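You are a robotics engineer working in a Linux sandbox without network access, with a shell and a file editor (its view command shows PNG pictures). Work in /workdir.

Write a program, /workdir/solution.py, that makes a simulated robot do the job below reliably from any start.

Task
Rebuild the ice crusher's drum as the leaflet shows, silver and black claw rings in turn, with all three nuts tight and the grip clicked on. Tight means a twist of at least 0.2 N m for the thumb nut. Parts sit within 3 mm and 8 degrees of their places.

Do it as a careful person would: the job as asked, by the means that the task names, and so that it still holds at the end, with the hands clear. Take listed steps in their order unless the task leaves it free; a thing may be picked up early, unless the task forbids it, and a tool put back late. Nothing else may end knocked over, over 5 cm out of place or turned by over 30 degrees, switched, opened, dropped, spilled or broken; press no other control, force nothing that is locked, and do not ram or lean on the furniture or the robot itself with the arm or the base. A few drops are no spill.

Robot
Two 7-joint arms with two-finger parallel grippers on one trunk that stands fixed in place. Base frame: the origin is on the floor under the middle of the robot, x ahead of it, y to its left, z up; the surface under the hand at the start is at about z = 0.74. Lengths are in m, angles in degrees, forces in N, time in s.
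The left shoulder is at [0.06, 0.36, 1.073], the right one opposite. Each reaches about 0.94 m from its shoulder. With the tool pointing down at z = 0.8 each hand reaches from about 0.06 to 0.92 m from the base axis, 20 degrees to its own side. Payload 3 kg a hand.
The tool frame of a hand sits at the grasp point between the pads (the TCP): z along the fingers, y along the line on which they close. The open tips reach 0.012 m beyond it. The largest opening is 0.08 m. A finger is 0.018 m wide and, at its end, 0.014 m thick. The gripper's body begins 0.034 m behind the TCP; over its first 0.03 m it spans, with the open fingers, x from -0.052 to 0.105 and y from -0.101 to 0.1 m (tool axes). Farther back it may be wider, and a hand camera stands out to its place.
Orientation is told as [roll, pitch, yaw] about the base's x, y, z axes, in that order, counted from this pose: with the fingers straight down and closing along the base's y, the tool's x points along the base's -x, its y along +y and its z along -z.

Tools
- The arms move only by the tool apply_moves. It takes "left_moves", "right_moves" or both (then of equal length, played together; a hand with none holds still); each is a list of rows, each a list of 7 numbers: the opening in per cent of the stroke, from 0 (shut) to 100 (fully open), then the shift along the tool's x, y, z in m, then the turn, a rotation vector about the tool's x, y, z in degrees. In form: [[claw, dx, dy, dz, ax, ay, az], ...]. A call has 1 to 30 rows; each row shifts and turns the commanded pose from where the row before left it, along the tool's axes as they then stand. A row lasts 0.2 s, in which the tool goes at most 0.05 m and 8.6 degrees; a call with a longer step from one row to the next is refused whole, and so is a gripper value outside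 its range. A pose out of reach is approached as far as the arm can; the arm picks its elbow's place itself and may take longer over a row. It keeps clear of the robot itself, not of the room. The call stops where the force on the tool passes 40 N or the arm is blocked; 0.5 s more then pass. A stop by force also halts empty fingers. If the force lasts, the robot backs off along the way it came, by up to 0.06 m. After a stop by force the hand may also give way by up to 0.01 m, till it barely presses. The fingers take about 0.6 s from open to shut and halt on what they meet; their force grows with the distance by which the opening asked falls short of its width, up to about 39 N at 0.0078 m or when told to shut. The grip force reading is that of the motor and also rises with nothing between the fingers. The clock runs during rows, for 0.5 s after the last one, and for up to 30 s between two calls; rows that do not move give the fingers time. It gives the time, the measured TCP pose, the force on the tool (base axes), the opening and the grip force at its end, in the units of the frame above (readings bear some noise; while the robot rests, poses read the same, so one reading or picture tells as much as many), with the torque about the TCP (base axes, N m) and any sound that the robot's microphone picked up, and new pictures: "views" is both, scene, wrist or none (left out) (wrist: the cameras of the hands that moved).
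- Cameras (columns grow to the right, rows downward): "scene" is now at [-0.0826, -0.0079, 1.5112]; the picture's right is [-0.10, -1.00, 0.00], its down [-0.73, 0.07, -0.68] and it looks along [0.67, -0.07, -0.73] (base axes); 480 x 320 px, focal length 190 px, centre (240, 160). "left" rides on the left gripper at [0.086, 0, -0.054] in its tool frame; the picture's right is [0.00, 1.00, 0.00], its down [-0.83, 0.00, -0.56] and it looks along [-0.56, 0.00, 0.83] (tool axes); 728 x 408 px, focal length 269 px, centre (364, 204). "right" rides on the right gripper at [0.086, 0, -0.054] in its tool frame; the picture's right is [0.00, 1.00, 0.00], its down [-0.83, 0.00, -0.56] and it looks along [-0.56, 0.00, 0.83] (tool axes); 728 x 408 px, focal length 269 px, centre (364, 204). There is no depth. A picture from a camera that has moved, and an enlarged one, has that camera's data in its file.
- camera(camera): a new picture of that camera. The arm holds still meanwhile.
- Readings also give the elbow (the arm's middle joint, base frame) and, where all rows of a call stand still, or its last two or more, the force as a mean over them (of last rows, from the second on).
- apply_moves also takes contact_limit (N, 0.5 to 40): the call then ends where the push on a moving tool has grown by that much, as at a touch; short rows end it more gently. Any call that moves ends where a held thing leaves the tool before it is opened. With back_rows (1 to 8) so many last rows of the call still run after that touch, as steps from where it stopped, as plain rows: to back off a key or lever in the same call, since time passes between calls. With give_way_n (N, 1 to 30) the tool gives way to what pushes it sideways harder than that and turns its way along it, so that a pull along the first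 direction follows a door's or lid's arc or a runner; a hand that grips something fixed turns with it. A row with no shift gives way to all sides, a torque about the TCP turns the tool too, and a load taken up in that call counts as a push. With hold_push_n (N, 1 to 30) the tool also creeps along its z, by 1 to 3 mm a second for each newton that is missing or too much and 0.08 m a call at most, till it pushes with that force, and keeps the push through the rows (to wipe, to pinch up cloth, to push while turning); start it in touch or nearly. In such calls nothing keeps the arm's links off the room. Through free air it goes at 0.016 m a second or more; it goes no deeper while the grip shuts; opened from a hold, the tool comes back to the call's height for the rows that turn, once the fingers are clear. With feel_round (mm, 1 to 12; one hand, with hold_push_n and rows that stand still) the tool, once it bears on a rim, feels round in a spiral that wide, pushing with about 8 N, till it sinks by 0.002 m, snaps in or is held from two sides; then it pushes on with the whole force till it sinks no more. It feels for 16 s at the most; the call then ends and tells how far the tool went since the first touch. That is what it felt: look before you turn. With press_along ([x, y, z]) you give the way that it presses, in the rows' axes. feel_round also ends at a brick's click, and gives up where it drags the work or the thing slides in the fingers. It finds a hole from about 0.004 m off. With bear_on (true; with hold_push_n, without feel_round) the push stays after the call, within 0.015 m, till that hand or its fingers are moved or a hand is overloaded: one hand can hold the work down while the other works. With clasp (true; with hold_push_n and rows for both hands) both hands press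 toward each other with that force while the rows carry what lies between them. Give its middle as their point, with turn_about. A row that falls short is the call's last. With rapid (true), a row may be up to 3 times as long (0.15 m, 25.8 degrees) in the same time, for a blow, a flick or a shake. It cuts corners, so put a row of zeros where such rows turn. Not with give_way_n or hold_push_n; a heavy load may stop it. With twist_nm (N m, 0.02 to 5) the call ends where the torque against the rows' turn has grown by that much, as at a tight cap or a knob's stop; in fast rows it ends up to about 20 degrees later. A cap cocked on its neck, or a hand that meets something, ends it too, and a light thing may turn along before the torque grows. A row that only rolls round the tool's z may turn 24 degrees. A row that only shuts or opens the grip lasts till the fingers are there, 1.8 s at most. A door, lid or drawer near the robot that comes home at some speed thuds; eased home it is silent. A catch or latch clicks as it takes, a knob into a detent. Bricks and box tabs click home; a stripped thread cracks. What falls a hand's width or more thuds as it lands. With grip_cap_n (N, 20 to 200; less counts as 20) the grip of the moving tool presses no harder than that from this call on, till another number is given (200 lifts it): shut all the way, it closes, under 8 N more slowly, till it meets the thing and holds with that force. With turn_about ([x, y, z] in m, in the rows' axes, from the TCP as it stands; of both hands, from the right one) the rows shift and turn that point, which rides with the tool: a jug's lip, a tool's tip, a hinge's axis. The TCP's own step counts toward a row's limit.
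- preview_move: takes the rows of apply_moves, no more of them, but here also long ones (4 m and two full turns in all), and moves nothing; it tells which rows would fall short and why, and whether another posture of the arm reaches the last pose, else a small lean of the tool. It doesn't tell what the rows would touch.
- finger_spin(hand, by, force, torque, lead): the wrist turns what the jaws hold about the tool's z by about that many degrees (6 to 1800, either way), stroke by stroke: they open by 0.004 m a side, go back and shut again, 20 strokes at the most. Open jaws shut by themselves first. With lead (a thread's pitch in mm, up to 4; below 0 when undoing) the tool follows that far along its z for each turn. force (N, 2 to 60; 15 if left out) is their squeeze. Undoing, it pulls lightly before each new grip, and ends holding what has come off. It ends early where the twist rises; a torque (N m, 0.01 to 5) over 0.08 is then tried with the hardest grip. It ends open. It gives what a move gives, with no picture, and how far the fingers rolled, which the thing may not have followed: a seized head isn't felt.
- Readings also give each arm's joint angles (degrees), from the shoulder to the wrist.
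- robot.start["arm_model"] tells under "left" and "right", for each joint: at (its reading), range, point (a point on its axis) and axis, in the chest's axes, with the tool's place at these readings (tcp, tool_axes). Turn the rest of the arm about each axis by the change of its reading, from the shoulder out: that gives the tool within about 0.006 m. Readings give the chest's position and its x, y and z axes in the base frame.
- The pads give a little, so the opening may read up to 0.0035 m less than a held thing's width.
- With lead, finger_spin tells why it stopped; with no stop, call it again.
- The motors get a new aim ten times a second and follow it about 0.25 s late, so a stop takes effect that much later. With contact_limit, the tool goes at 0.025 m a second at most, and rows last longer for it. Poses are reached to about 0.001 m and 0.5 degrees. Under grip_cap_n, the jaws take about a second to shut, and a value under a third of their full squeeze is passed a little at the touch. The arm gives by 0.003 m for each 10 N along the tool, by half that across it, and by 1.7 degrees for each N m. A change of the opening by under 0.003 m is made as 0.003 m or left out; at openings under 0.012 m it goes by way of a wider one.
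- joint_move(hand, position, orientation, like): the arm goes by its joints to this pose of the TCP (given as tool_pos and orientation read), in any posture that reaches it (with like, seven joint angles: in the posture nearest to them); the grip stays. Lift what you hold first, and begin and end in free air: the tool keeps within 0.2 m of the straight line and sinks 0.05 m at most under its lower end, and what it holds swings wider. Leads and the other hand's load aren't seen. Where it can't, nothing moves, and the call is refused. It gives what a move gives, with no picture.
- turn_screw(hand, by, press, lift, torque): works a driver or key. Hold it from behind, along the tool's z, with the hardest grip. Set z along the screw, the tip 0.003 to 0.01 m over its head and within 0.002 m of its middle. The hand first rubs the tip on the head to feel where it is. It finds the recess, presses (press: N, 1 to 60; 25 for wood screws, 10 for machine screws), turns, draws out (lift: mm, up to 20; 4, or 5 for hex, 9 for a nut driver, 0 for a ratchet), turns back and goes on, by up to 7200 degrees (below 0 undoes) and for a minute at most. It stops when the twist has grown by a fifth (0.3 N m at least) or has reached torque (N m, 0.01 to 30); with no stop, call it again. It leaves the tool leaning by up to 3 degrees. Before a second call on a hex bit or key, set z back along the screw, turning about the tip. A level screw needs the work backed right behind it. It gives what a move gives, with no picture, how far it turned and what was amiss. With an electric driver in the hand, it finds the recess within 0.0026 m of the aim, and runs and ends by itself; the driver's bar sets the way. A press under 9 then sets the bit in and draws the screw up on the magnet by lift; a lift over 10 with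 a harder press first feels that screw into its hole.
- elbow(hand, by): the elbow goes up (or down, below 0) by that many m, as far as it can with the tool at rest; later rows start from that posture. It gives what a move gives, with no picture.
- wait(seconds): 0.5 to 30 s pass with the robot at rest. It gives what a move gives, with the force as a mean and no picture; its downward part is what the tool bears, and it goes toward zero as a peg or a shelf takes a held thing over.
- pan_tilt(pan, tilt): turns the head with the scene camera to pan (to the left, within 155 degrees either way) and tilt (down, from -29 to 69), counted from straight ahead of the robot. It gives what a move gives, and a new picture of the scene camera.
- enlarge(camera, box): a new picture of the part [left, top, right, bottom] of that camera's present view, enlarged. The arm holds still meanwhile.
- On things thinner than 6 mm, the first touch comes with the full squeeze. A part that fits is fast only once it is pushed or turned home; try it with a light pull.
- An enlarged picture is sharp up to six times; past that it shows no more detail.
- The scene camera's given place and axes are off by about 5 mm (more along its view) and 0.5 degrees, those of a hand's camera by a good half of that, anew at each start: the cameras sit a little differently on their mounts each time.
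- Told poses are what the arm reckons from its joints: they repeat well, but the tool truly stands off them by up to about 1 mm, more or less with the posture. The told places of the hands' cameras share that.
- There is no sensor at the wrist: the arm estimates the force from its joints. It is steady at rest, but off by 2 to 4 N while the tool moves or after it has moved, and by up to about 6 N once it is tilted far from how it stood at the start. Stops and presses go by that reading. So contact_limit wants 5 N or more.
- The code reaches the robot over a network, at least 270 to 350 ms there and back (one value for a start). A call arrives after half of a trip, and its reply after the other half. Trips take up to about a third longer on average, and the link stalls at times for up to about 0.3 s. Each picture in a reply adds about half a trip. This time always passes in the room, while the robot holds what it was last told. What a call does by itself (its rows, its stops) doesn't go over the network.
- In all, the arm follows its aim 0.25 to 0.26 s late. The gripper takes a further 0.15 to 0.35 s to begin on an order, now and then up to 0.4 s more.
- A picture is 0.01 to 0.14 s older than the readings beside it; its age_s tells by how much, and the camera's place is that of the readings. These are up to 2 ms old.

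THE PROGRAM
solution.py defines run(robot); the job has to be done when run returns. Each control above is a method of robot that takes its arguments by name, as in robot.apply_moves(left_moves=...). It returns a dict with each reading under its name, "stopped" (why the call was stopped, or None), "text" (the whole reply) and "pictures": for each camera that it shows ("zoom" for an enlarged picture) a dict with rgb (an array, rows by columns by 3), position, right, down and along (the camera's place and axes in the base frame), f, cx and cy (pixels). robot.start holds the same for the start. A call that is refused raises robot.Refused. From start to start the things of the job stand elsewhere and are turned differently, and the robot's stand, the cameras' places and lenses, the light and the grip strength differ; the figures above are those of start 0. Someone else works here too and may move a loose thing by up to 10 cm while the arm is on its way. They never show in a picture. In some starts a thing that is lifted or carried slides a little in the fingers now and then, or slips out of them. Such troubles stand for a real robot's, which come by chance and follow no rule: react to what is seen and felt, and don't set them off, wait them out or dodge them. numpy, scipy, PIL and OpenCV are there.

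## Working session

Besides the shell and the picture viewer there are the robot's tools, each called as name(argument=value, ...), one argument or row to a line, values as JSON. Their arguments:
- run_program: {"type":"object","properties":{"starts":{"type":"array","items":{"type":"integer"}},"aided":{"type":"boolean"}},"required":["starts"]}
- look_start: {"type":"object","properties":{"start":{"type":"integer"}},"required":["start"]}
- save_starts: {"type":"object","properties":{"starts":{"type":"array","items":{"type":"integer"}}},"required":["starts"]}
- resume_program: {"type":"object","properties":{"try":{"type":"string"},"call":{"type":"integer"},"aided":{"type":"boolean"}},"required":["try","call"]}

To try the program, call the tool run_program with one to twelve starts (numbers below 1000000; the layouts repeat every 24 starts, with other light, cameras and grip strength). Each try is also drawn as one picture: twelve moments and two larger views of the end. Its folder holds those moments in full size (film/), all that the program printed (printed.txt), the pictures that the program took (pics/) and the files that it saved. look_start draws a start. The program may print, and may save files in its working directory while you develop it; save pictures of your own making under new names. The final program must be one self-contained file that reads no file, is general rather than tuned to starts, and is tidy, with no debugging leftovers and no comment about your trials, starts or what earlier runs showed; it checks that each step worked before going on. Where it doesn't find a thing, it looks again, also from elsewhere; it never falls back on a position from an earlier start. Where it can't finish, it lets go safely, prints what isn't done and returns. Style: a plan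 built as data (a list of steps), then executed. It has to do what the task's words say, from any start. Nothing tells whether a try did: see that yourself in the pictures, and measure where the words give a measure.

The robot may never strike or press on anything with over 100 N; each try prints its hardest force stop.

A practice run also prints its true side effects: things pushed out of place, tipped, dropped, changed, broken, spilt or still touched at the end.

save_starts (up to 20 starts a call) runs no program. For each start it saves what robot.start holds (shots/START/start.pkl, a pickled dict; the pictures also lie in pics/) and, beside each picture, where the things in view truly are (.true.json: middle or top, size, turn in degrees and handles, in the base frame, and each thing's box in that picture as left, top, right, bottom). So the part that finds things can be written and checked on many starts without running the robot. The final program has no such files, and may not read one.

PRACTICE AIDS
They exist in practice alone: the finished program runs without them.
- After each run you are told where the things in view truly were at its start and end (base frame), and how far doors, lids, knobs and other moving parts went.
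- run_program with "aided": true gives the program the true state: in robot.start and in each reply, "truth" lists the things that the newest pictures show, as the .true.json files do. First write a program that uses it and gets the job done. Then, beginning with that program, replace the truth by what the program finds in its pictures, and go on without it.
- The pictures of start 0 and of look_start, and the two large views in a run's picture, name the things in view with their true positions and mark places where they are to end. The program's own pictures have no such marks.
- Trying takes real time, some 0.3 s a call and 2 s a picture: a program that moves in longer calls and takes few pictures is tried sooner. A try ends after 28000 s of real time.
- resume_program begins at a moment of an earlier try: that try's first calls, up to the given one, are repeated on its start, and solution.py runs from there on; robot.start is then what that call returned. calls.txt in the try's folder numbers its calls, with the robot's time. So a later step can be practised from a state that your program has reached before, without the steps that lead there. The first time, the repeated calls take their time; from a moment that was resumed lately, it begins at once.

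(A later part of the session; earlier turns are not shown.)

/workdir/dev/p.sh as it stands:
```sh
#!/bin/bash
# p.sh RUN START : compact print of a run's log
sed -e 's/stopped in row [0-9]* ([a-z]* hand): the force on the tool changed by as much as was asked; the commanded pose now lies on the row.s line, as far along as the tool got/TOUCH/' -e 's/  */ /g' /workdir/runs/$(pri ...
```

run_program(
  starts=[26,28,29,30,31,32],
  aided=true,
)

```text
start 26: the program ran to its end; ended at 1573 s after 568 calls; force stops 1, the hardest at 45 N; side effects: none; picture: runs/030_start26/film.png
truly, at the start (base frame, m): silver claw ring middle [0.548, 0.38, 0.759], turned 154.0 degrees; comb piece middle [0.52, -0.175, 0.76], turned 120.0 degrees; black claw ring middle [0.668, 0.255, 0.759], turned -73.0 degrees; comb piece middle [0.582, -0.073, 0.759], turned -94.0 degrees; silver claw ring middle [0.793, 0.393, 0.759], turned -120.0 degrees; comb piece middle [0.651, -0.148, 0.759], turned 9.0 degrees; black claw ring middle [0.549, 0.272, 0.759], turned -83.0 degrees; comb piece middle [0.681, -0.227, 0.759], turned 81.0 degrees; silver claw ring middle [0.77, 0.255, 0.759], turned -22.0 degrees; comb piece middle [0.772, -0.159, 0.759], turned -86.0 degrees; black claw ring middle [0.668, 0.355, 0.759], turned -5.0 degrees; comb piece middle [0.774, -0.231, 0.759], turned -93.0 degrees; top plate middle [0.763, -0.078, 0.757], turned -90.0 degrees; brass bush middle [0.596, -0.239, 0.763], turned -158.0 degrees; crank arm middle [0.504, 0.172, 0.765], turned 18.0 degrees; thumb nut middle [0.452, -0.012, 0.746], turned -102.0 degrees
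truly, at the end (base frame, m): silver claw ring middle [0.709, 0.066, 0.801], turned 30.0 degrees; comb piece middle [0.708, 0.03, 0.829], turned -90.0 degrees; black claw ring middle [0.708, 0.065, 0.787], turned -96.0 degrees; comb piece middle [0.708, 0.029, 0.815], turned -90.0 degrees; silver claw ring middle [0.709, 0.065, 0.829], turned 89.0 degrees; comb piece middle [0.709, 0.03, 0.773], turned -90.0 degrees; black claw ring middle [0.708, 0.066, 0.815], turned -90.0 degrees; comb piece middle [0.708, 0.029, 0.843], turned -90.0 degrees; silver claw ring middle [0.708, 0.065, 0.773], turned -90.0 degrees; comb piece middle [0.708, 0.029, 0.787], turned -90.0 degrees; black claw ring middle [0.708, 0.066, 0.843], turned -151.0 degrees; comb piece middle [0.708, 0.029, 0.801], turned -90.0 degrees; top plate middle [0.708, 0.047, 0.855], turned -90.0 degrees; brass bush middle [0.708, 0.065, 0.861], turned -157.0 degrees; crank arm middle [0.709, 0.105, 0.887], turned -92.0 degrees; thumb nut middle [0.738, 0.018, 0.866], turned 52.0 degrees
e to the torque asked for
   spin 1228s [678.4  18.7 874.5] [0.41, -0.05, -0.26] fingers rolled: 1.0 strokes: 2 stopped: the twist at the wrist rose to the torque asked for
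  check 0.71 [-0.32 -0.28 -0.86  0.12  0.08 -0.87]
1234s crank: left home at [540. 186. 770.] spin 18 [  0. -11.] in part [ 0.  0. 14.] lean 0 skew 0 w 24 open 36 crowd 0.0 
  inspect 0.88 [541.68 186.13 756.54  -2.58 -10.96  18.81] 
  inhand 0.54 [ 1.09  0.39 -0.62  1.06  2.17 -0.6 ] w 22.7
  base 0.96 [708.9   68.9  766.29   0.04   0.4  -90.07]
   ! l 1261s [709.1  66.5 887.8] F [ 0.7  1.8 -0.7] w 22.7 TOUCH
  on post at 108.8
  check 0.88 [ 0.24  0.04  0.43  0.07 -2.91 -0.14]
1264s thumb nut: left home at [503. -32. 760.] spin -165 [  0. -37.] in part [ 0.  0. 16.] lean 0 skew 0 w 27 open 39 crowd 0.0 
  inspect 0.66 [512.14 -31.89 747.47  35.29   0.68 -91.81] 
   ! l 1276s [502.2 -31.3 760.2] F [-0.4  0.1 -0.1] w 38.5 TOUCH
  inhand 0.79 [ 0.12 -0.64 -0.22  0.55 -0.76  0.07] w 26.2
  base 0.84 [708.4   69.06 766.51  -0.06   0.29 -90.04]
   ! l 1292s [709.   65.9 913.4] F [-0.6 -0.6  1.5] w 26.2 TOUCH
  on post at 132.4
   spin 1358s [709.   66.1 909.4] [-0.02, -0.03, -0.18] fingers rolled: 1060.0 strokes: 7
   spin 1422s [708.7  66.7 904.8] [-0.06, -0.02, -0.17] fingers rolled: 900.0 strokes: 6
   spin 1456s [708.7  66.3 903.9] [-0.29, -0.2, -0.16] fingers rolled: 184.0 strokes: 4 stopped: the twist at the wrist rose to the torque asked for
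   spin 1469s [708.8  66.6 905.6] [-0.33, -0.38, -0.22] fingers rolled: 2.0 strokes: 2 stopped: the twist at the wrist rose to the torque asked for
  check 0.81 [ 0.06 -0.21 -0.92 -0.1   0.12 -0.85]
1471s grip: left over at [739. 174. 773.] spin -101 [-29.   6.] in part [-5. 10. 20.] lean 90 skew 0 w 40 open 52 crowd 0.8 
  inspect 0.94 [ 757.52  164.22  762.65   90.27    3.52 -101.29] 
  inhand 0.95 [-1.27 -0.04  0.76  0.42  0.43 -0.13] w 39.9
  inhand 1.00 [ 0.17 -0.1   0.1  -0.38 -1.32 -0.27] w 39.9
  inhand 0.94 [ 0.56  0.51 -0.04  0.68  0.7   0.11] w 44.4
  inhand 0.95 [0.07 0.01 0.31 1.03 0.22 2.64] w 21.0
  base 0.35 [706.48  66.7  765.66  -0.02  -0.19 -90.18]
  base 0.82 [708.33  66.55 872.33   0.02   0.24 -91.34]
  on post at 118.4
  base 0.75 [708.5   67.57 765.78   0.13   0.04 -90.12]
  base 0.40 [707.73  68.01 873.12  -1.46   0.4  -91.19]
  check 0.82 [ 0.11 -0.1   0.79  0.98 -0.38 -1.94]
   ! l 1566s [711.4 147.3 935.6] F [ 0.1  2.9 -0.5] w 0.0 heard: snap TOUCH
  check 0.87 [ 0.41  0.27 -0.37  1.13 -0.36 -1.65]
The drum is rebuilt.

start 28: the program ran to its end; ended at 1944 s after 667 calls; force stops 1, the hardest at 47 N; side effects: none; picture: runs/030_start28/film.png
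truly, at the start (base frame, m): silver claw ring middle [0.554, 0.28, 0.759], turned -33.0 degrees; comb piece middle [0.562, -0.259, 0.759], turned -87.0 degrees; black claw ring middle [0.651, 0.09, 0.759], turned 109.0 degrees; comb piece middle [0.564, -0.331, 0.759], turned -94.0 degrees; silver claw ring middle [0.784, 0.301, 0.759], turned 130.0 degrees; comb piece middle [0.464, -0.312, 0.747], turned 55.0 degrees; black claw ring middle [0.524, 0.162, 0.759], turned 63.0 degrees; comb piece middle [0.668, -0.331, 0.759], turned -88.0 degrees; silver claw ring middle [0.78, 0.193, 0.759], turned -99.0 degrees; comb piece middle [0.772, -0.259, 0.759], turned -86.0 degrees; black claw ring middle [0.668, 0.189, 0.759], turned 93.0 degrees; comb piece middle [0.774, -0.331, 0.759], turned -93.0 degrees; top plate middle [0.763, -0.179, 0.757], turned -90.0 degrees; brass bush middle [0.469, -0.086, 0.751], turned -117.0 degrees; crank arm middle [0.513, 0.01, 0.766], turned -133.0 degrees; thumb nut middle [0.584, -0.143, 0.758], turned 3.0 degrees
truly, at the end (base frame, m): silver claw ring middle [0.708, -0.035, 0.801], turned -151.0 degrees; comb piece middle [0.707, -0.07, 0.801], turned -91.0 degrees; black claw ring middle [0.708, -0.035, 0.815], turned 89.0 degrees; comb piece middle [0.707, -0.071, 0.829], turned -91.0 degrees; silver claw ring middle [0.707, -0.035, 0.829], turned -31.0 degrees; comb piece middle [0.707, -0.07, 0.815], turned -91.0 degrees; black claw ring middle [0.708, -0.035, 0.843], turned 89.0 degrees; comb piece middle [0.707, -0.07, 0.843], turned -91.0 degrees; silver claw ring middle [0.708, -0.035, 0.773], turned -151.0 degrees; comb piece middle [0.707, -0.071, 0.787], turned -91.0 degrees; black claw ring middle [0.707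, -0.035, 0.787], turned 89.0 degrees; comb piece middle [0.707, -0.071, 0.773], turned -91.0 degrees; top plate middle [0.707, -0.053, 0.855], turned -90.0 degrees; brass bush middle [0.708, -0.035, 0.862], turned -120.0 degrees; crank arm middle [0.709, 0.004, 0.888], turned -92.0 degrees; thumb nut middle [0.708, -0.035, 0.897], turned 19.0 degrees
w 20.7
  inhand 0.40 [  0.32  -3.35  -7.03  -1.25  14.84 -12.5 ] w 44.5
   ! l 1380s [ 523.3   21.4 1028.7] F [-1.2  0.4  3. ] w 28.2 heard: thud stopped in row 1 (right hand): the held thing left the tool; the commanded pose is now the measured one
  inhand 0.18 [-11.15  -4.14  -1.71  -0.28  20.97 -10.21] w 0.0
grip: the part is not to be seen in the hand
  base 0.49 [708.08 -35.94 765.43   0.28  -0.2  -90.68]
  base 0.69 [706.58 -34.6  873.46  -0.89   0.91 -91.04]
  check 0.31 [  2.02  -1.02   2.28   2.12 -16.82  -0.89]
  base 0.72 [706.63 -34.9  766.07  -0.05   0.01 -90.28]
  base 0.71 [706.96 -35.1  873.23  -0.29   0.23 -91.3 ]
  check 0.22 [1.32 0.88 0.46 1.45 6.78 0.93]
  base 0.82 [707.07 -33.74 767.05   0.12  -0.11 -90.55]
  base 0.77 [706.94 -33.68 873.31   0.15   0.68 -91.2 ]
  check 0.28 [-0.9   1.34  0.22  2.41  8.22 -0.49]
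  scrutiny grip [ 857. -194.  767.] tilt 90 merit -0.78 -> [ 857. -194.  768.] tilt 90 score 0.28 NO
  scrutiny grip [ 766. -406.  762.] tilt 116 merit -1.01 -> [ 765. -402.  766.] tilt 116 score 0.26 NO
  scrutiny grip [ 565. -456.  761.] tilt 67 merit -1.07 -> [ 565. -457.  757.] tilt 67 score 0.28 NO
  scrutiny grip [737. -63. 779.] tilt 116 merit -0.56 -> [737. -63. 778.] tilt 59 score 0.41 NO
  scrutiny grip [ 858. -210.  755.] tilt 90 merit -0.91 -> [ 857. -209.  759.] tilt 101 score 0.23 NO
  scrutiny grip [795. 294. 746.] tilt 90 merit -0.92 -> [796. 295. 745.] tilt 90 score 0.40 NO
  scrutiny grip [741. 334. 755.] tilt 67 merit -1.04 -> [743. 333. 755.] tilt 152 score 0.21 NO
survey 1801s [707.09 -34.37 766.28   0.     0.   -90.55] 1 of 1 dark []
1839s grip: left over at [284. -30. 756.] spin -24 [-1. -1.] in part [ 0.  5. 12.] lean 90 skew 0 w 22 open 34 crowd 0.0 
  inspect 0.91 [306.81 -41.76 751.38 -90.03  -1.32  66.6 ] 
1855s grip: right over at [296. -37. 756.] spin 157 [-0. -0.] in part [ 0.  5. 12.] lean 90 skew 0 w 22 open 34 crowd 0.3 
  inspect 0.97 [ 306.9   -41.88  750.48   90.16   12.43 -113.41] 
  inhand 0.91 [ 1.35  0.53 -0.03 -0.23  0.    0.89] w 21.1
  inhand 0.94 [-0.25  0.01  0.16  0.58  0.02 -0.36] w 20.7
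  inhand 0.94 [-0.44 -0.06  0.19  0.15  0.14  0.47] w 44.9
  inhand 0.78 [-0.2  -0.01 -0.52  0.96  3.63  0.4 ] w 20.7
  base 0.35 [707.1  -35.11 767.63  -0.08  -0.22 -90.52]
  base 0.70 [706.77 -33.6  873.47  -0.08   0.69 -91.32]
  on post at 117.6
   ! l 1936s [709.7  45.9 936.1] F [-0.9  0.4  3.2] w 0.0 heard: snap TOUCH
  check 0.83 [ 0.72  0.5  -0.51  0.27 -0.75  2.1 ]
The drum is rebuilt.

start 29: the program ran to its end; ended at 1940 s after 707 calls; force stops 1, the hardest at 42 N; side effects: none; picture: runs/030_start29/film.png
truly, at the start (base frame, m): silver claw ring middle [0.508, 0.395, 0.756], turned -160.0 degrees; comb piece middle [0.562, -0.159, 0.759], turned -87.0 degrees; black claw ring middle [0.668, 0.255, 0.759], turned -73.0 degrees; comb piece middle [0.53, -0.233, 0.759], turned 56.0 degrees; silver claw ring middle [0.77, 0.355, 0.759], turned -56.0 degrees; comb piece middle [0.677, -0.247, 0.759], turned -92.0 degrees; black claw ring middle [0.578, 0.237, 0.759], turned 178.0 degrees; comb piece middle [0.49, -0.059, 0.747], turned 12.0 degrees; silver claw ring middle [0.77, 0.255, 0.759], turned -22.0 degrees; comb piece middle [0.772, -0.159, 0.759], turned -86.0 degrees; black claw ring middle [0.668, 0.355, 0.759], turned -5.0 degrees; comb piece middle [0.774, -0.231, 0.759], turned -93.0 degrees; top plate middle [0.763, -0.078, 0.757], turned -90.0 degrees; brass bush middle [0.488, -0.15, 0.751], turned 49.0 degrees; crank arm middle [0.523, 0.153, 0.767], turned -166.0 degrees; thumb nut middle [0.526, 0.061, 0.758], turned 18.0 degrees
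truly, at the end (base frame, m): silver claw ring middle [0.709, 0.065, 0.829], turned 30.0 degrees; comb piece middle [0.709, 0.029, 0.801], turned -90.0 degrees; black claw ring middle [0.709, 0.065, 0.787], turned -90.0 degrees; comb piece middle [0.709, 0.03, 0.815], turned -90.0 degrees; silver claw ring middle [0.709, 0.065, 0.801], turned -90.0 degrees; comb piece middle [0.708, 0.03, 0.843], turned -90.0 degrees; black claw ring middle [0.709, 0.065, 0.815], turned 151.0 degrees; comb piece middle [0.709, 0.029, 0.829], turned -90.0 degrees; silver claw ring middle [0.709, 0.065, 0.773], turned -30.0 degrees; comb piece middle [0.709, 0.029, 0.773], turned -90.0 degrees; black claw ring middle [0.709, 0.065, 0.843], turned -150.0 degrees; comb piece middle [0.709, 0.029, 0.787], turned -91.0 degrees; top plate middle [0.709, 0.047, 0.855], turned -90.0 degrees; brass bush middle [0.709, 0.065, 0.862], turned 76.0 degrees; crank arm middle [0.71, 0.104, 0.888], turned -92.0 degrees; thumb nut middle [0.739, 0.018, 0.866], turned 175.0 degrees
1618s [710.1  66.8 916.4] F [1.1 0.5 0.8] w 26.4 TOUCH
   push 10 {} [710.1  66.8 916.4] -> [710.4  67.  916.4] [-0.8 -0.9  9.7] 
   ! r 1622s [711.2  68.  915.7] F [0.8 0.6 1.1] w 26.4 TOUCH
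   push 8 {'twist_nm': 0.4} [711.2  68.  915.7] -> [711.5  68.5 915.6] [ 0.4 -0.6  6.3] 
   ! r 1628s [711.5  68.6 915.3] F [ 2.3 -1.2  0.9] w 26.4 TOUCH
   ! r 1636s [708.8  66.4 910.7] F [0.1 1.  2.6] w 26.4 the right tool went since the first touch: [-0.0028, -0.002, -0.0048] stopped in row 8 (right hand): it sank and bears again, or is held from two sides; the commanded pose is now the measured one
   push 10 {'feel_round': 2} [711.5  68.6 915.3] -> [708.8  66.4 910.7] [0.1 1.  2.6] the right tool went since the first touch: [-0.0028, -0.002, -0.0048] stopped in row 8 (right hand): it sank and bears again, or is held from two sides; the commanded pose is now the measured one
   ! r 1637s [708.8  66.4 910.7] F [-0.1  0.8  2.2] w 26.4 TOUCH
  on post at 131.3
   spin 1702s [707.6  64.3 906. ] [-0.01, 0.19, -0.12] fingers rolled: 1050.0 strokes: 7
   spin 1765s [709.3  64.4 903.8] [-0.16, 0.2, -0.05] fingers rolled: 900.0 strokes: 6
   spin 1792s [708.6  65.  903.9] [-0.11, 0.43, 0.0] fingers rolled: 135.0 strokes: 3 stopped: the twist at the wrist rose to the torque asked for
   spin 1813s [707.5  65.3 904.3] [-0.22, 0.28, -0.04] fingers rolled: 200.0 strokes: 2
   spin 1827s [708.   65.4 904.3] [-0.21, 0.38, 0.0] fingers rolled: 22.0 strokes: 2 stopped: the twist at the wrist rose to the torque asked for
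  check 0.71 [-0.14 -0.14 -0.94 -0.45  0.3  -1.33]
1841s grip: left over at [756. 163. 770.] spin -124 [-13.   9.] in part [ 0.  7. 27.] lean 105 skew 0 w 22 open 34 crowd 2.1 
  inspect 0.93 [770.19 183.82 762.15  90.02   1.97 -33.2 ] 
  inhand 0.93 [-0.96  0.08 -0.19  0.09 -0.23  0.09] w 20.8
  inhand 0.97 [-0.18 -0.07  0.07 -0.31 -0.11  0.14] w 20.8
  inhand 0.97 [ 0.24 -0.12  0.69 -0.39  0.35 -0.63] w 44.8
  inhand 0.98 [-0.35 -0.19  0.13 -0.44  0.2  -0.54] w 20.4
  base 0.81 [709.18  65.79 765.45  -0.01  -0.02 -89.91]
  base 0.81 [709.28  65.27 872.58   0.03   0.8  -91.08]
  on post at 117.8
  base 0.78 [708.81  66.13 765.37   0.07   0.1  -89.86]
  base 0.46 [708.39  66.25 872.87  -0.94   0.67 -91.13]
  check 0.87 [ 0.44  0.11  1.05  0.76 -0.35  1.81]
   ! l 1931s [711.4 145.2 937.2] F [-0.5 -0.9  0.9] w 0.0 TOUCH
   ! l 1933s [711.7 145.6 935.8] F [ 0.1 -0.6  4.3] w 0.0 heard: snap TOUCH
  check 0.82 [ 0.35  0.64  0.17  0.94 -0.35  1.38]
The drum is rebuilt.

start 30: the program ran to its end; ended at 1707 s after 587 calls; force stops 1, the hardest at 44 N; side effects: none; picture: runs/030_start30/film.png
truly, at the start (base frame, m): silver claw ring middle [0.554, 0.258, 0.759], turned -74.0 degrees; comb piece middle [0.529, -0.261, 0.759], turned -93.0 degrees; black claw ring middle [0.668, 0.155, 0.759], turned -73.0 degrees; comb piece middle [0.564, -0.331, 0.759], turned -94.0 degrees; silver claw ring middle [0.764, 0.284, 0.759], turned -20.0 degrees; comb piece middle [0.668, -0.259, 0.759], turned -92.0 degrees; black claw ring middle [0.527, 0.138, 0.759], turned -7.0 degrees; comb piece middle [0.668, -0.331, 0.759], turned -88.0 degrees; silver claw ring middle [0.77, 0.155, 0.759], turned -22.0 degrees; comb piece middle [0.772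, -0.259, 0.759], turned -86.0 degrees; black claw ring middle [0.668, 0.255, 0.759], turned -5.0 degrees; comb piece middle [0.776, -0.363, 0.759], turned 168.0 degrees; top plate middle [0.763, -0.179, 0.757], turned -90.0 degrees; brass bush middle [0.553, -0.21, 0.763], turned -175.0 degrees; crank arm middle [0.727, 0.064, 0.767], turned -177.0 degrees; thumb nut middle [0.511, -0.05, 0.753], turned -110.0 degrees
truly, at the end (base frame, m): silver claw ring middle [0.707, -0.036, 0.773], turned -91.0 degrees; comb piece middle [0.707, -0.071, 0.815], turned -91.0 degrees; black claw ring middle [0.708, -0.036, 0.815], turned -90.0 degrees; comb piece middle [0.707, -0.071, 0.801], turned -90.0 degrees; silver claw ring middle [0.707, -0.036, 0.829], turned -150.0 degrees; comb piece middle [0.707, -0.072, 0.787], turned -90.0 degrees; black claw ring middle [0.707, -0.036, 0.787], turned 30.0 degrees; comb piece middle [0.707, -0.072, 0.843], turned -91.0 degrees; silver claw ring middle [0.707, -0.036, 0.801], turned -30.0 degrees; comb piece middle [0.707, -0.072, 0.773], turned -90.0 degrees; black claw ring middle [0.708, -0.036, 0.843], turned -150.0 degrees; comb piece middle [0.707, -0.072, 0.829], turned -90.0 degrees; top plate middle [0.707, -0.054, 0.855], turned -91.0 degrees; brass bush middle [0.708, -0.036, 0.862], turned -173.0 degrees; crank arm middle [0.708, 0.003, 0.888], turned -91.0 degrees; thumb nut middle [0.677, -0.083, 0.866], turned -51.0 degrees
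w 24 open 36 crowd 0.4 
  inspect 0.81 [ 687.4    60.65  751.89    0.27    0.42 -176.39] 
  inhand 0.86 [-0.09 -0.29 -0.35  0.25 -0.4  -1.07] w 23.2
  base 0.70 [707.17 -37.22 765.    -0.09  -0.1  -90.24]
  on post at 108.1
  check 0.83 [ 0.15 -0.36 -0.12 -0.13 -2.61  0.06]
1370s thumb nut: right aside at [ 508. -132.  762.] spin 160 [  6. -15.] in part [ 1.  5. 14.] lean 30 skew 0 w 27 open 39 crowd 1.3 
  inspect 0.82 [ 514.04 -131.43  748.77   42.43    2.77  -93.09] 
1378s thumb nut: right home at [ 504. -131.  760.] spin 165 [ -0. -42.] in part [ 0.  0. 16.] lean 0 skew 0 w 27 open 39 crowd 1.4 
  inspect 0.65 [ 513.54 -131.45  748.65   42.94   -0.7   -88.96] 
   ! r 1390s [ 501.4 -132.2  760.9] F [2.  0.1 1.9] w 39.1 TOUCH
  inhand 0.82 [ 1.34  0.05  0.48 -0.38 -0.1   0.56] w 26.4
  base 0.74 [706.81 -38.65 765.44   0.09  -0.21 -90.4 ]
   ! r 1406s [707.  -36.8 920.2] F [2.6 1.6 2.8] w 26.4 TOUCH
   push 10 {} [707.  -36.8 920.2] -> [707.8 -35.6 915.6] [4.1 1.7 8. ] 
   ! r 1410s [707.8 -35.6 915.6] F [2.7 0.3 2. ] w 26.4 TOUCH
  on post at 132.7
   spin 1476s [707.8 -36.1 912.6] [-0.07, 0.18, 0.05] fingers rolled: 1080.0 strokes: 7
   spin 1540s [707.8 -36.2 910.4] [-0.23, 0.26, 0.04] fingers rolled: 890.0 strokes: 6
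   spin 1566s [708.3 -36.4 909.9] [-0.36, -0.09, 0.02] fingers rolled: 135.0 strokes: 3 stopped: the twist at the wrist rose to the torque asked for
   spin 1587s [708.6 -36.6 909.5] [-0.11, 0.06, -0.02] fingers rolled: 200.0 strokes: 2
   spin 1600s [708.7 -37.3 909.5] [-0.14, 0.14, 0.0] fingers rolled: 21.0 strokes: 2 stopped: the twist at the wrist rose to the torque asked for
  check 0.75 [-1.14 -0.24 -1.24  0.17  0.1   0.73]
1610s grip: left over at [626.  80. 766.] spin -15 [-0.  0.] in part [ 0.  3. 20.] lean 90 skew 0 w 40 open 52 crowd 0.0 
  inspect 0.96 [620.48  60.79 762.21  90.08   1.68 164.35] 
  inhand 0.83 [-0.63  0.05 -0.08  0.36  4.51  0.46] w 40.3
  inhand 0.93 [-0.2  -0.02  0.08  0.1   1.35 -0.05] w 40.3
  inhand 0.71 [-0.03 -0.7  -0.16 -0.41 -0.14 -0.15] w 45.3
  inhand 1.00 [-0.59 -0.31 -0.2  -1.43  0.56 -1.9 ] w 21.1
  base 0.90 [705.68 -38.43 766.02   0.02   0.01 -90.4 ]
  base 0.75 [706.04 -38.85 872.83   0.46   0.31 -91.06]
   ! r 1686s [706.6  39.8 921.7] F [4.3 0.6 1.2] w 21.1 TOUCH
  on post at 124.3
   ! r 1697s [707.6  40.9 937. ] F [ 3.  -0.9  3.6] w 0.0 TOUCH
   ! r 1700s [707.9  40.7 935.6] F [ 1.6 -0.8  5.1] w 0.0 heard: snap TOUCH
  check 0.93 [-0.95  0.5   0.12 -0.67 -0.49  3.22]
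The drum is rebuilt.

start 31: the program ran to its end; ended at 1791 s after 610 calls; force stops 1, the hardest at 45 N; side effects: none; picture: runs/030_start31/film.png
truly, at the start (base frame, m): silver claw ring middle [0.599, 0.218, 0.759], turned 158.0 degrees; comb piece middle [0.568, -0.103, 0.759], turned -62.0 degrees; black claw ring middle [0.718, 0.105, 0.759], turned -73.0 degrees; comb piece middle [0.53, -0.38, 0.747], turned 96.0 degrees; silver claw ring middle [0.873, 0.222, 0.758], turned 163.0 degrees; comb piece middle [0.512, -0.279, 0.747], turned 8.0 degrees; black claw ring middle [0.625, 0.081, 0.759], turned 99.0 degrees; comb piece middle [0.643, -0.391, 0.759], turned 62.0 degrees; silver claw ring middle [0.82, 0.105, 0.759], turned -22.0 degrees; comb piece middle [0.822, -0.309, 0.759], turned -86.0 degrees; black claw ring middle [0.718, 0.205, 0.759], turned -5.0 degrees; comb piece middle [0.759, -0.414, 0.759], turned 85.0 degrees; top plate middle [0.813, -0.229, 0.757], turned -90.0 degrees; brass bush middle [0.65, -0.174, 0.763], turned 10.0 degrees; crank arm middle [0.639, -0.013, 0.767], turned -29.0 degrees; thumb nut middle [0.69, -0.294, 0.758], turned -71.0 degrees
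truly, at the end (base frame, m): silver claw ring middle [0.759, -0.085, 0.773], turned 150.0 degrees; comb piece middle [0.758, -0.12, 0.801], turned -91.0 degrees; black claw ring middle [0.759, -0.085, 0.815], turned -30.0 degrees; comb piece middle [0.758, -0.12, 0.843], turned -91.0 degrees; silver claw ring middle [0.759, -0.084, 0.829], turned 150.0 degrees; comb piece middle [0.758, -0.12, 0.773], turned -91.0 degrees; black claw ring middle [0.759, -0.085, 0.787], turned 90.0 degrees; comb piece middle [0.758, -0.12, 0.815], turned -91.0 degrees; silver claw ring middle [0.759, -0.084, 0.801], turned -30.0 degrees; comb piece middle [0.758, -0.12, 0.787], turned -91.0 degrees; black claw ring middle [0.759, -0.085, 0.843], turned -90.0 degrees; comb piece middle [0.758, -0.121, 0.829], turned -91.0 degrees; top plate middle [0.759, -0.102, 0.855], turned -91.0 degrees; brass bush middle [0.759, -0.084, 0.862], turned 10.0 degrees; crank arm middle [0.76, -0.046, 0.888], turned -92.0 degrees; thumb nut middle [0.728, -0.132, 0.866], turned 65.0 degrees
 stopped in row 8 (right hand): it sank and bears again, or is held from two sides; the commanded pose is now the measured one
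   push 10 {'feel_round': 2} [759.6 -85.1 902. ] -> [758.5 -85.7 886.1] [ 1.2 -0.1  2.9] the right tool went since the first touch: [-0.001, -0.0005, -0.0159] stopped in row 8 (right hand): it sank and bears again, or is held from two sides; the commanded pose is now the measured one
  on post at 107.5
  check 0.77 [ 0.05 -0.18 -0.17 -0.22 -1.69 -0.26]
1475s thumb nut: right home at [ 572. -227.  766.] spin 60 [-0.  0.] in part [ 0.  0. 14.] lean 0 skew 0 w 27 open 39 crowd 0.0 
  inspect 0.55 [ 572.85 -226.66  751.6    -2.45   -2.78   -2.45] 
  inhand 0.74 [ 0.98 -0.09  0.5   1.46 -0.24 -0.58] w 26.4
  base 0.69 [759.48 -85.23 765.46  -0.11  -0.33 -90.56]
   ! r 1497s [761.1 -83.1 915.7] F [-0.2 -0.1  1.7] w 26.1 TOUCH
   push 10 {} [761.1 -83.1 915.7] -> [760.6 -83.  915.2] [-4.3 -1.6  9.4] 
   ! r 1501s [760.3 -82.8 910.2] F [ 0.  -0.9  1.8] w 26.1 TOUCH
  on post at 131.2
   spin 1566s [758.8 -84.8 907.1] [-0.1, 0.11, -0.09] fingers rolled: 1050.0 strokes: 7
   spin 1630s [757.5 -85.5 904.9] [-0.06, 0.1, 0.06] fingers rolled: 900.0 strokes: 6
   spin 1656s [758.8 -85.  904.8] [-0.21, 0.03, 0.04] fingers rolled: 135.0 strokes: 3 stopped: the twist at the wrist rose to the torque asked for
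   spin 1676s [759.5 -85.6 904.7] [-0.02, 0.08, 0.06] fingers rolled: 200.0 strokes: 2
   spin 1690s [759.  -85.7 904.7] [-0.04, 0.03, 0.0] fingers rolled: 22.0 strokes: 2 stopped: the twist at the wrist rose to the torque asked for
  check 0.62 [-0.53  0.02 -1.62  0.15  0.4  -0.38]
1698s grip: left over at [798. 178. 766.] spin -56 [0. 0.] in part [ 0.  3. 12.] lean 90 skew 0 w 22 open 34 crowd 0.0 
  inspect 0.89 [ 780.53  201.32  762.55  -90.21    0.79 -144.81] 
1703s grip: left over at [787. 191. 768.] spin -55 [0. 0.] in part [ 0.  5. 12.] lean 90 skew 0 w 22 open 34 crowd 0.0 
  inspect 0.92 [780.49 201.34 762.36  90.07  -7.22  35.18] 
  inhand 0.89 [-0.98 -0.55  0.94  0.55 -0.38 -0.47] w 20.7
  inhand 0.85 [ 0.15  0.09 -0.11  0.91 -0.04  0.22] w 20.7
  inhand 0.93 [-0.61 -0.86  0.84 -0.24  0.18 -3.82] w 44.7
  inhand 0.92 [-0.6  -0.15 -0.02 -0.15  0.16 -0.01] w 20.4
  base 0.70 [759.23 -84.18 763.33  -0.34  -0.04 -90.62]
  base 0.66 [759.68 -84.33 872.95   0.     0.02 -91.63]
  on post at 117.7
   ! r 1781s [762.4  -4.  935.4] F [1.  0.5 0.6] w 0.0 heard: snap TOUCH
  check 0.86 [-0.36  0.49 -1.04 -0.05 -0.52  0.56]
The drum is rebuilt.

start 32: the program ran to its end; ended at 1451 s after 508 calls; force stops 1, the hardest at 45 N; side effects: none; picture: runs/030_start32/film.png
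truly, at the start (base frame, m): silver claw ring middle [0.566, 0.205, 0.759], turned -90.0 degrees; comb piece middle [0.584, -0.225, 0.759], turned -178.0 degrees; black claw ring middle [0.673, 0.065, 0.759], turned 82.0 degrees; comb piece middle [0.454, -0.273, 0.747], turned -29.0 degrees; silver claw ring middle [0.816, 0.23, 0.759], turned 4.0 degrees; comb piece middle [0.454, -0.373, 0.747], turned 26.0 degrees; black claw ring middle [0.554, 0.055, 0.759], turned 121.0 degrees; comb piece middle [0.642, -0.377, 0.759], turned 72.0 degrees; silver claw ring middle [0.77, 0.105, 0.759], turned -22.0 degrees; comb piece middle [0.775, -0.21, 0.759], turned -73.0 degrees; black claw ring middle [0.673, 0.241, 0.759], turned -31.0 degrees; comb piece middle [0.745, -0.393, 0.759], turned 176.0 degrees; top plate middle [0.675, -0.219, 0.757], turned -178.0 degrees; brass bush middle [0.619, -0.138, 0.763], turned 169.0 degrees; crank arm middle [0.577, -0.054, 0.767], turned -121.0 degrees; thumb nut middle [0.554, -0.367, 0.758], turned 81.0 degrees
truly, at the end (base frame, m): silver claw ring middle [0.709, -0.085, 0.773], turned -150.0 degrees; comb piece middle [0.709, -0.121, 0.801], turned -90.0 degrees; black claw ring middle [0.709, -0.085, 0.815], turned 91.0 degrees; comb piece middle [0.709, -0.121, 0.773], turned -91.0 degrees; silver claw ring middle [0.709, -0.085, 0.829], turned 30.0 degrees; comb piece middle [0.708, -0.121, 0.787], turned -90.0 degrees; black claw ring middle [0.709, -0.085, 0.787], turned 90.0 degrees; comb piece middle [0.708, -0.12, 0.829], turned -90.0 degrees; silver claw ring middle [0.709, -0.084, 0.801], turned -89.0 degrees; comb piece middle [0.709, -0.12, 0.843], turned -90.0 degrees; black claw ring middle [0.708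, -0.085, 0.843], turned -151.0 degrees; comb piece middle [0.709, -0.12, 0.815], turned -90.0 degrees; top plate middle [0.709, -0.102, 0.855], turned -90.0 degrees; brass bush middle [0.709, -0.084, 0.862], turned -175.0 degrees; crank arm middle [0.71, -0.046, 0.888], turned -92.0 degrees; thumb nut middle [0.709, -0.085, 0.897], turned 104.0 degrees
F [ 0.6 -4.5  2.3] w 22.7 TOUCH
   push 8 {'twist_nm': 0.4} [709.3 -83.1 902. ] -> [709.3 -83.4 891.5] [-1.2 -6.1  2.5] 
  on post at 108.4
  check 0.63 [-0.81  0.18 -1.38 -0.99 -2.03 -0.21]
1125s thumb nut: right home at [ 555. -366.  766.] spin 60 [-0.  0.] in part [ 0.  0. 14.] lean 0 skew 0 w 27 open 39 crowd 0.0 
  inspect 0.67 [ 554.74 -366.22  751.8    -1.29    0.17   -3.  ] 
  inhand 0.83 [ 1.27  0.48  0.06  0.08 -0.29 -1.29] w 25.5
  base 0.74 [708.94 -84.5  765.79  -0.26  -0.3  -90.06]
   ! r 1147s [710.1 -83.2 915.8] F [ 0.9 -0.5  2.3] w 25.5 TOUCH
   push 10 {} [710.1 -83.2 915.8] -> [710.2 -83.4 912. ] [-3.1 -3.8  9.1] 
   ! short r 1151s [710.2 -83.3 912.   -0.5   0.7  60. ] goal [710.2  -83.4  905.51  -0.4    0.8   59.9 ] [ 11.4  38.7  14.8  87.2 -12.   56.  -30.1] 
  on post at 132.5
   spin 1217s [709.  -85.5 909.1] [0.35, 0.16, 0.04] fingers rolled: 1050.0 strokes: 7
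   spin 1280s [708.9 -85.5 905.6] [-0.04, 0.44, 0.05] fingers rolled: 900.0 strokes: 6
   spin 1306s [709.4 -85.2 904.4] [0.08, 0.29, 0.29] fingers rolled: 135.0 strokes: 3 stopped: the twist at the wrist rose to the torque asked for
   spin 1319s [709.5 -85.4 905.6] [0.27, 0.51, 0.23] fingers rolled: 1.0 strokes: 2 stopped: the twist at the wrist rose to the torque asked for
  check 0.70 [-0.64  0.22 -1.08 -0.2   0.37 -0.93]
1336s grip: left aside at [580. 287. 757.] spin -100 [30. -5.] in part [ 0.  6. 33.] lean 60 skew 0 w 22 open 29 crowd 2.8 
  inspect 0.85 [586.13 319.29 750.5   91.18   3.8  -10.43] 
  inhand 0.87 [-1.21 -0.43  0.15  1.2  -0.17  0.62] w 20.7
   ! l 1360s [550.1  89.5 769.3] F [0.1 0.4 0. ] w 20.7 TOUCH
1363s set down grip [550.07 121.01 763.    90.     0.     0.04] tool [550.1  59.6 821.1   0.1  30.  -90.1]
1363s grip: left over at [550. 109. 768.] spin -90 [0. 0.] in part [ 0.  5. 12.] lean 90 skew 0 w 22 open 34 crowd 0.0 
  inspect 0.87 [550.51 122.31 761.79  90.16 -14.56   0.03] 
  inhand 0.87 [-1.2   0.32  0.68 -0.19  0.01  0.38] w 20.7
  inhand 0.90 [ 0.14 -0.09 -0.09 -0.57 -0.01 -0.19] w 20.7
  inhand 0.92 [-0.21 -0.25 -0.42 -0.15  0.38 -2.09] w 45.4
  inhand 0.94 [-0.08 -0.59 -0.67 -0.33  0.23 -1.22] w 20.2
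  base 0.71 [709.58 -83.66 765.72  -0.24  -0.1  -89.89]
  base 0.76 [710.21 -83.55 873.2   -0.63  -0.   -91.54]
   ! r 1433s [712.8  -3.6 920.6] F [ 0.5 -0.1  0.6] w 20.2 TOUCH
  on post at 118.8
   ! r 1443s [712.9  -3.4 935.7] F [ 1.4 -0.6  1.2] w 0.0 heard: snap TOUCH
  check 0.90 [ 0.2  -0.32 -0.34  0.44 -0.24 -0.97]
The drum is rebuilt.
```

```bash
cd /workdir; cp -r src src_bak_030; for s in 26 28 29 30 31 32; do echo "=== $s"; dev/p.sh 030 $s 170 | grep -E "^[a-z].*: |NEW|shove|NO CHOICE|thud|crack|Traceback|short|left the tool" | cut -c1-200; done
```

```text
=== 26
=== 28
=== 29
=== 30
=== 31
=== 32sed: can't read /workdir/runs/024_start26/printed.txt: No such file or directory
sed: can't read /workdir/runs/024_start28/printed.txt: No such file or directory
sed: can't read /workdir/runs/024_start29/printed.txt: No such file or directory
sed: can't read /workdir/runs/024_start30/printed.txt: No such file or directory
sed: can't read /workdir/runs/024_start31/printed.txt: No such file or directory
sed: can't read /workdir/runs/024_start32/printed.txt: No such file or directory
```

```bash
cd /workdir; for s in 26 28 29 30 31 32; do echo "=== $s"; dev/p.sh 30 $s 170 | grep -E "^[a-z].*: |NEW|shove|NO CHOICE|thud|crack|Traceback|short|left the tool" | cut -c1-200; done
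```

```text
=== 26
 ! l 98s [769.9 257. 829.9] F [ 0.7 0. -0.7] w 0.0 stopped in row 4 (left hand): the held thing left the tool; the commanded pose is now the measured one
silver ring 1: the ring has left the fingers
 NEW ringS [-191. 61. -7.] tilt 0 m0.32
 ! r 239s [681.9 18.1 868.9] F [-0.6 -1.1 -1.5] w 22.4 heard: thud
black ring 4: the ring is not where it was seen
 NEW ring [-186. -94. -6.] tilt 0 m0.29
 ! r 656s [ 710.5 -218.3 839. ] F [ 0.5 -1.2 -1.6] w 0.0 stopped in row 4 (right hand): the held thing left the tool; the commanded pose is now the measured one
comb 6: the comb has left the fingers
 NEW comb [294. -14. -6.] tilt 0 m0.31
=== 28
 ! short r 502s [ 693.5 -339.6 773.8 0. 0.5 17.2] goal [ 692.92 -340.09 771.07 0.18 0.32 17.15] [ 13.7 41.7 -12. 105.8 14.1 34.4 -24.4] 
 ! short r 580s [707.1 -34. 875.8 0. 0. 74.9] goal [705.88 -33.64 872.98 0.2 0.09 74.82] [ 28.8 43.9 -2.7 82.5 2.3 53.7 -49.4] 
 ! short r 626s [737.3 -82. 879.5 -0.7 0.4 59.9] goal [737.3 -82. 873.55 -0.5 0.5 59.9 ] [ 25.6 45.1 -4.1 79.9 2.7 55. -38.8] 
 ! short r 1100s [707.5 -35. 911.4 -0. 0.3 74.6] goal [707.4 -35. 904.82 0.1 0.3 74.6 ] [ 14.9 42.2 15.6 81.4 -12.5 58.2 -41.4] 
 ! l 1380s [ 523.3 21.4 1028.7] F [-1.2 0.4 3. ] w 28.2 heard: thud stopped in row 1 (right hand): the held thing left the tool; the commanded pose is now the measured on
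grip: the part is not to be seen in the hand
=== 29
 ! r 163s [ 745.7 -239.3 826.2] F [-0.3 0.5 1.3] w 0.0 stopped in row 4 (right hand): the held thing left the tool; the commanded pose is now the measured one
comb 1: the comb has left the fingers
 NEW comb [295. 64. -7.] tilt 0 m0.35
silver ring 3: the ring is not where it was seen
 NEW ringS [-220. 30. -6.] tilt 0 m0.36
 ! r 528s [ 555.3 -235.5 834.7] F [ 1.4 -1. -1.4] w 0.0 stopped in row 4 (right hand): the held thing left the tool; the commanded pose is now the measured one
comb 4: the comb has left the fingers
 NEW comb [ 318. -147. -4.] tilt 4 m0.31
 ! short r 882s [709. 66.7 877.2 -0.2 0.2 60. ] goal [709.1 66.7 872.85 -0.2 0.3 60. ] [ 32.9 56.3 0.8 59.9 -1. 63.9 -26.2] 
 ! short r 1147s [678.8 19.6 880.3 0.4 0.5 75.3] goal [678.8 19.6 874.38 0.4 0.6 75.3 ] [ 33.7 44.2 -2.8 81.1 2.3 55.4 -45. ] 
1370s thumb nut: NO CHOICE
1380s thumb nut: right shove at [ 797. -239. 763.] spin 10 [ 4. -3.] in part [22. 45. -6.] lean 0 skew 0 w 80 open 80 crowd 0.6 [-15. 0. 0.]
 NEW nut [352. 59. -14.] tilt 30 m0.32
 ! r 1519s [548.2 -90.3 805.7] F [2.7 0. 0.6] w 0.0 heard: thud stopped in row 7 (right hand): the held thing left the tool; the commanded pose is now the measured one
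thumb nut: the hand was stopped on its way: stopped in row 7 (right hand): the held thing left the tool; the commanded pose is now the measured one
 NEW nut [ 163. -161. -7.] tilt 0 m0.15
=== 30
comb 5: the fingers did not get at the comb
comb 6: the fingers did not get at the comb
top plate: the fingers did not get at the top plate
 ! short r 856s [705.5 -39.3 877. 0.1 0.1 59.5] goal [704.57 -40.14 873.39 0.05 0.3 59.6 ] [ 29.3 43.2 -3.7 83.6 3.1 53.5 -34.7] 
 ! short r 1145s [677.6 -82.9 883.3 -0.4 0.7 89.9] goal [677.6 -82.9 876.64 -0.4 0.7 89.9 ] [ 13.8 35.5 12. 96.9 -10.4 48.6 -59.3] 
=== 31
 ! short r 563s [ 787. -131.2 882.8 0.4 -2.4 -178.7] goal [ 787.1 -131.1 877.94 0.4 -2.3 -178.7 ] [ 6.8 55. 17.4 63.1 -15.2 66.4 -157.5] 
 ! short r 886s [ 728.2 -132.6 879.6 0.5 0.5 45.2] goal [ 728.2 -132.6 873.78 0.5 0.6 45.2 ] [ 11.5 40.9 9. 87.6 -7. 52.8 -22.6] 
 ! r 1100s [696.6 -46.2 955.7] F [0.7 1. 0.1] w 0.0 heard: thud stopped in row 7 (right hand): the held thing left the tool; the commanded pose is now the measured one
crank: the hand was stopped on its way: stopped in row 7 (right hand): the held thing left the tool; the commanded pose is now the measured one
 NEW crank [ -73. -115. 2.] tilt 0 m0.23
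crank: it does not go on its post
=== 32
 ! r 148s [ 682.6 -132.9 870. ] F [-0.4 0.1 -1. ] w 22.4 heard: thud
 ! short r 208s [ 686.8 -133. 870.7 0.3 -2. -1. ] goal [ 687.22 -132.22 870.86 0.05 0.26 -1.17] [ 3.5 35.1 18.2 101.6 -15.7 43.6 30.7] 
 ! short r 340s [ 684.8 -131.5 883.3 0.5 3.4 -178. ] goal [ 685.2 -131.2 877.91 0.4 3.5 -178. ] [ 2. 33.7 20.3 102.6 -18.3 43.7 -150.1] 
 ! short r 343s [ 684.6 -132.3 880.8 0.3 3.8 -175.8] goal [ 684.8 -132.3 877.91 0.3 3.4 -175.6 ] [ 1.4 33.7 20.7 103.3 -18.8 42.5 -152.1] 
 ! short r 344s [ 684.9 -132.7 877.2 0.4 1. -177.3] goal [ 685.25 -132.3 879.8 0.31 1.19 -177.81] [ 1.5 35.2 20.9 100.8 -17.4 46.3 -151.9] 
 ! short r 428s [ 738.5 -131.4 882.9 -1.1 1.4 0.7] goal [ 738.4 -131.4 877.55 -1.1 1.3 0.7 ] [21. 42.7 -2.9 83.1 1.7 56. 17.1] 
 ! short r 434s [ 738.4 -131.6 882.5 -0.7 1.4 -0.3] goal [ 738.4 -131.7 877.55 -0.8 1.4 0.1 ] [20.8 42.6 -2.8 83.4 2.1 55.6 17.8] 
top plate: the fingers did not get at the top plate
 ! short r 718s [ 740. -130.2 880.5 -0.1 0. 75.5] goal [ 740. -130.2 873.94 -0.1 0.1 75.4 ] [ 8. 43. 13.6 84.6 -11.6 53.7 -50.5] 
 ! short r 910s [ 681.5 -128.8 884.9 0.8 0.6 75.5] goal [ 681.1 -129.1 874.45 0.8 0.6 75.5 ] [ 6.8 34. 15.3 99.7 -11.4 48.9 -48.2] 
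 ! short r 1151s [710.2 -83.3 912. -0.5 0.7 60. ] goal [710.2 -83.4 905.51 -0.4 0.8 59.9 ] [ 11.4 38.7 14.8 87.2 -12. 56. -30.1] 
```

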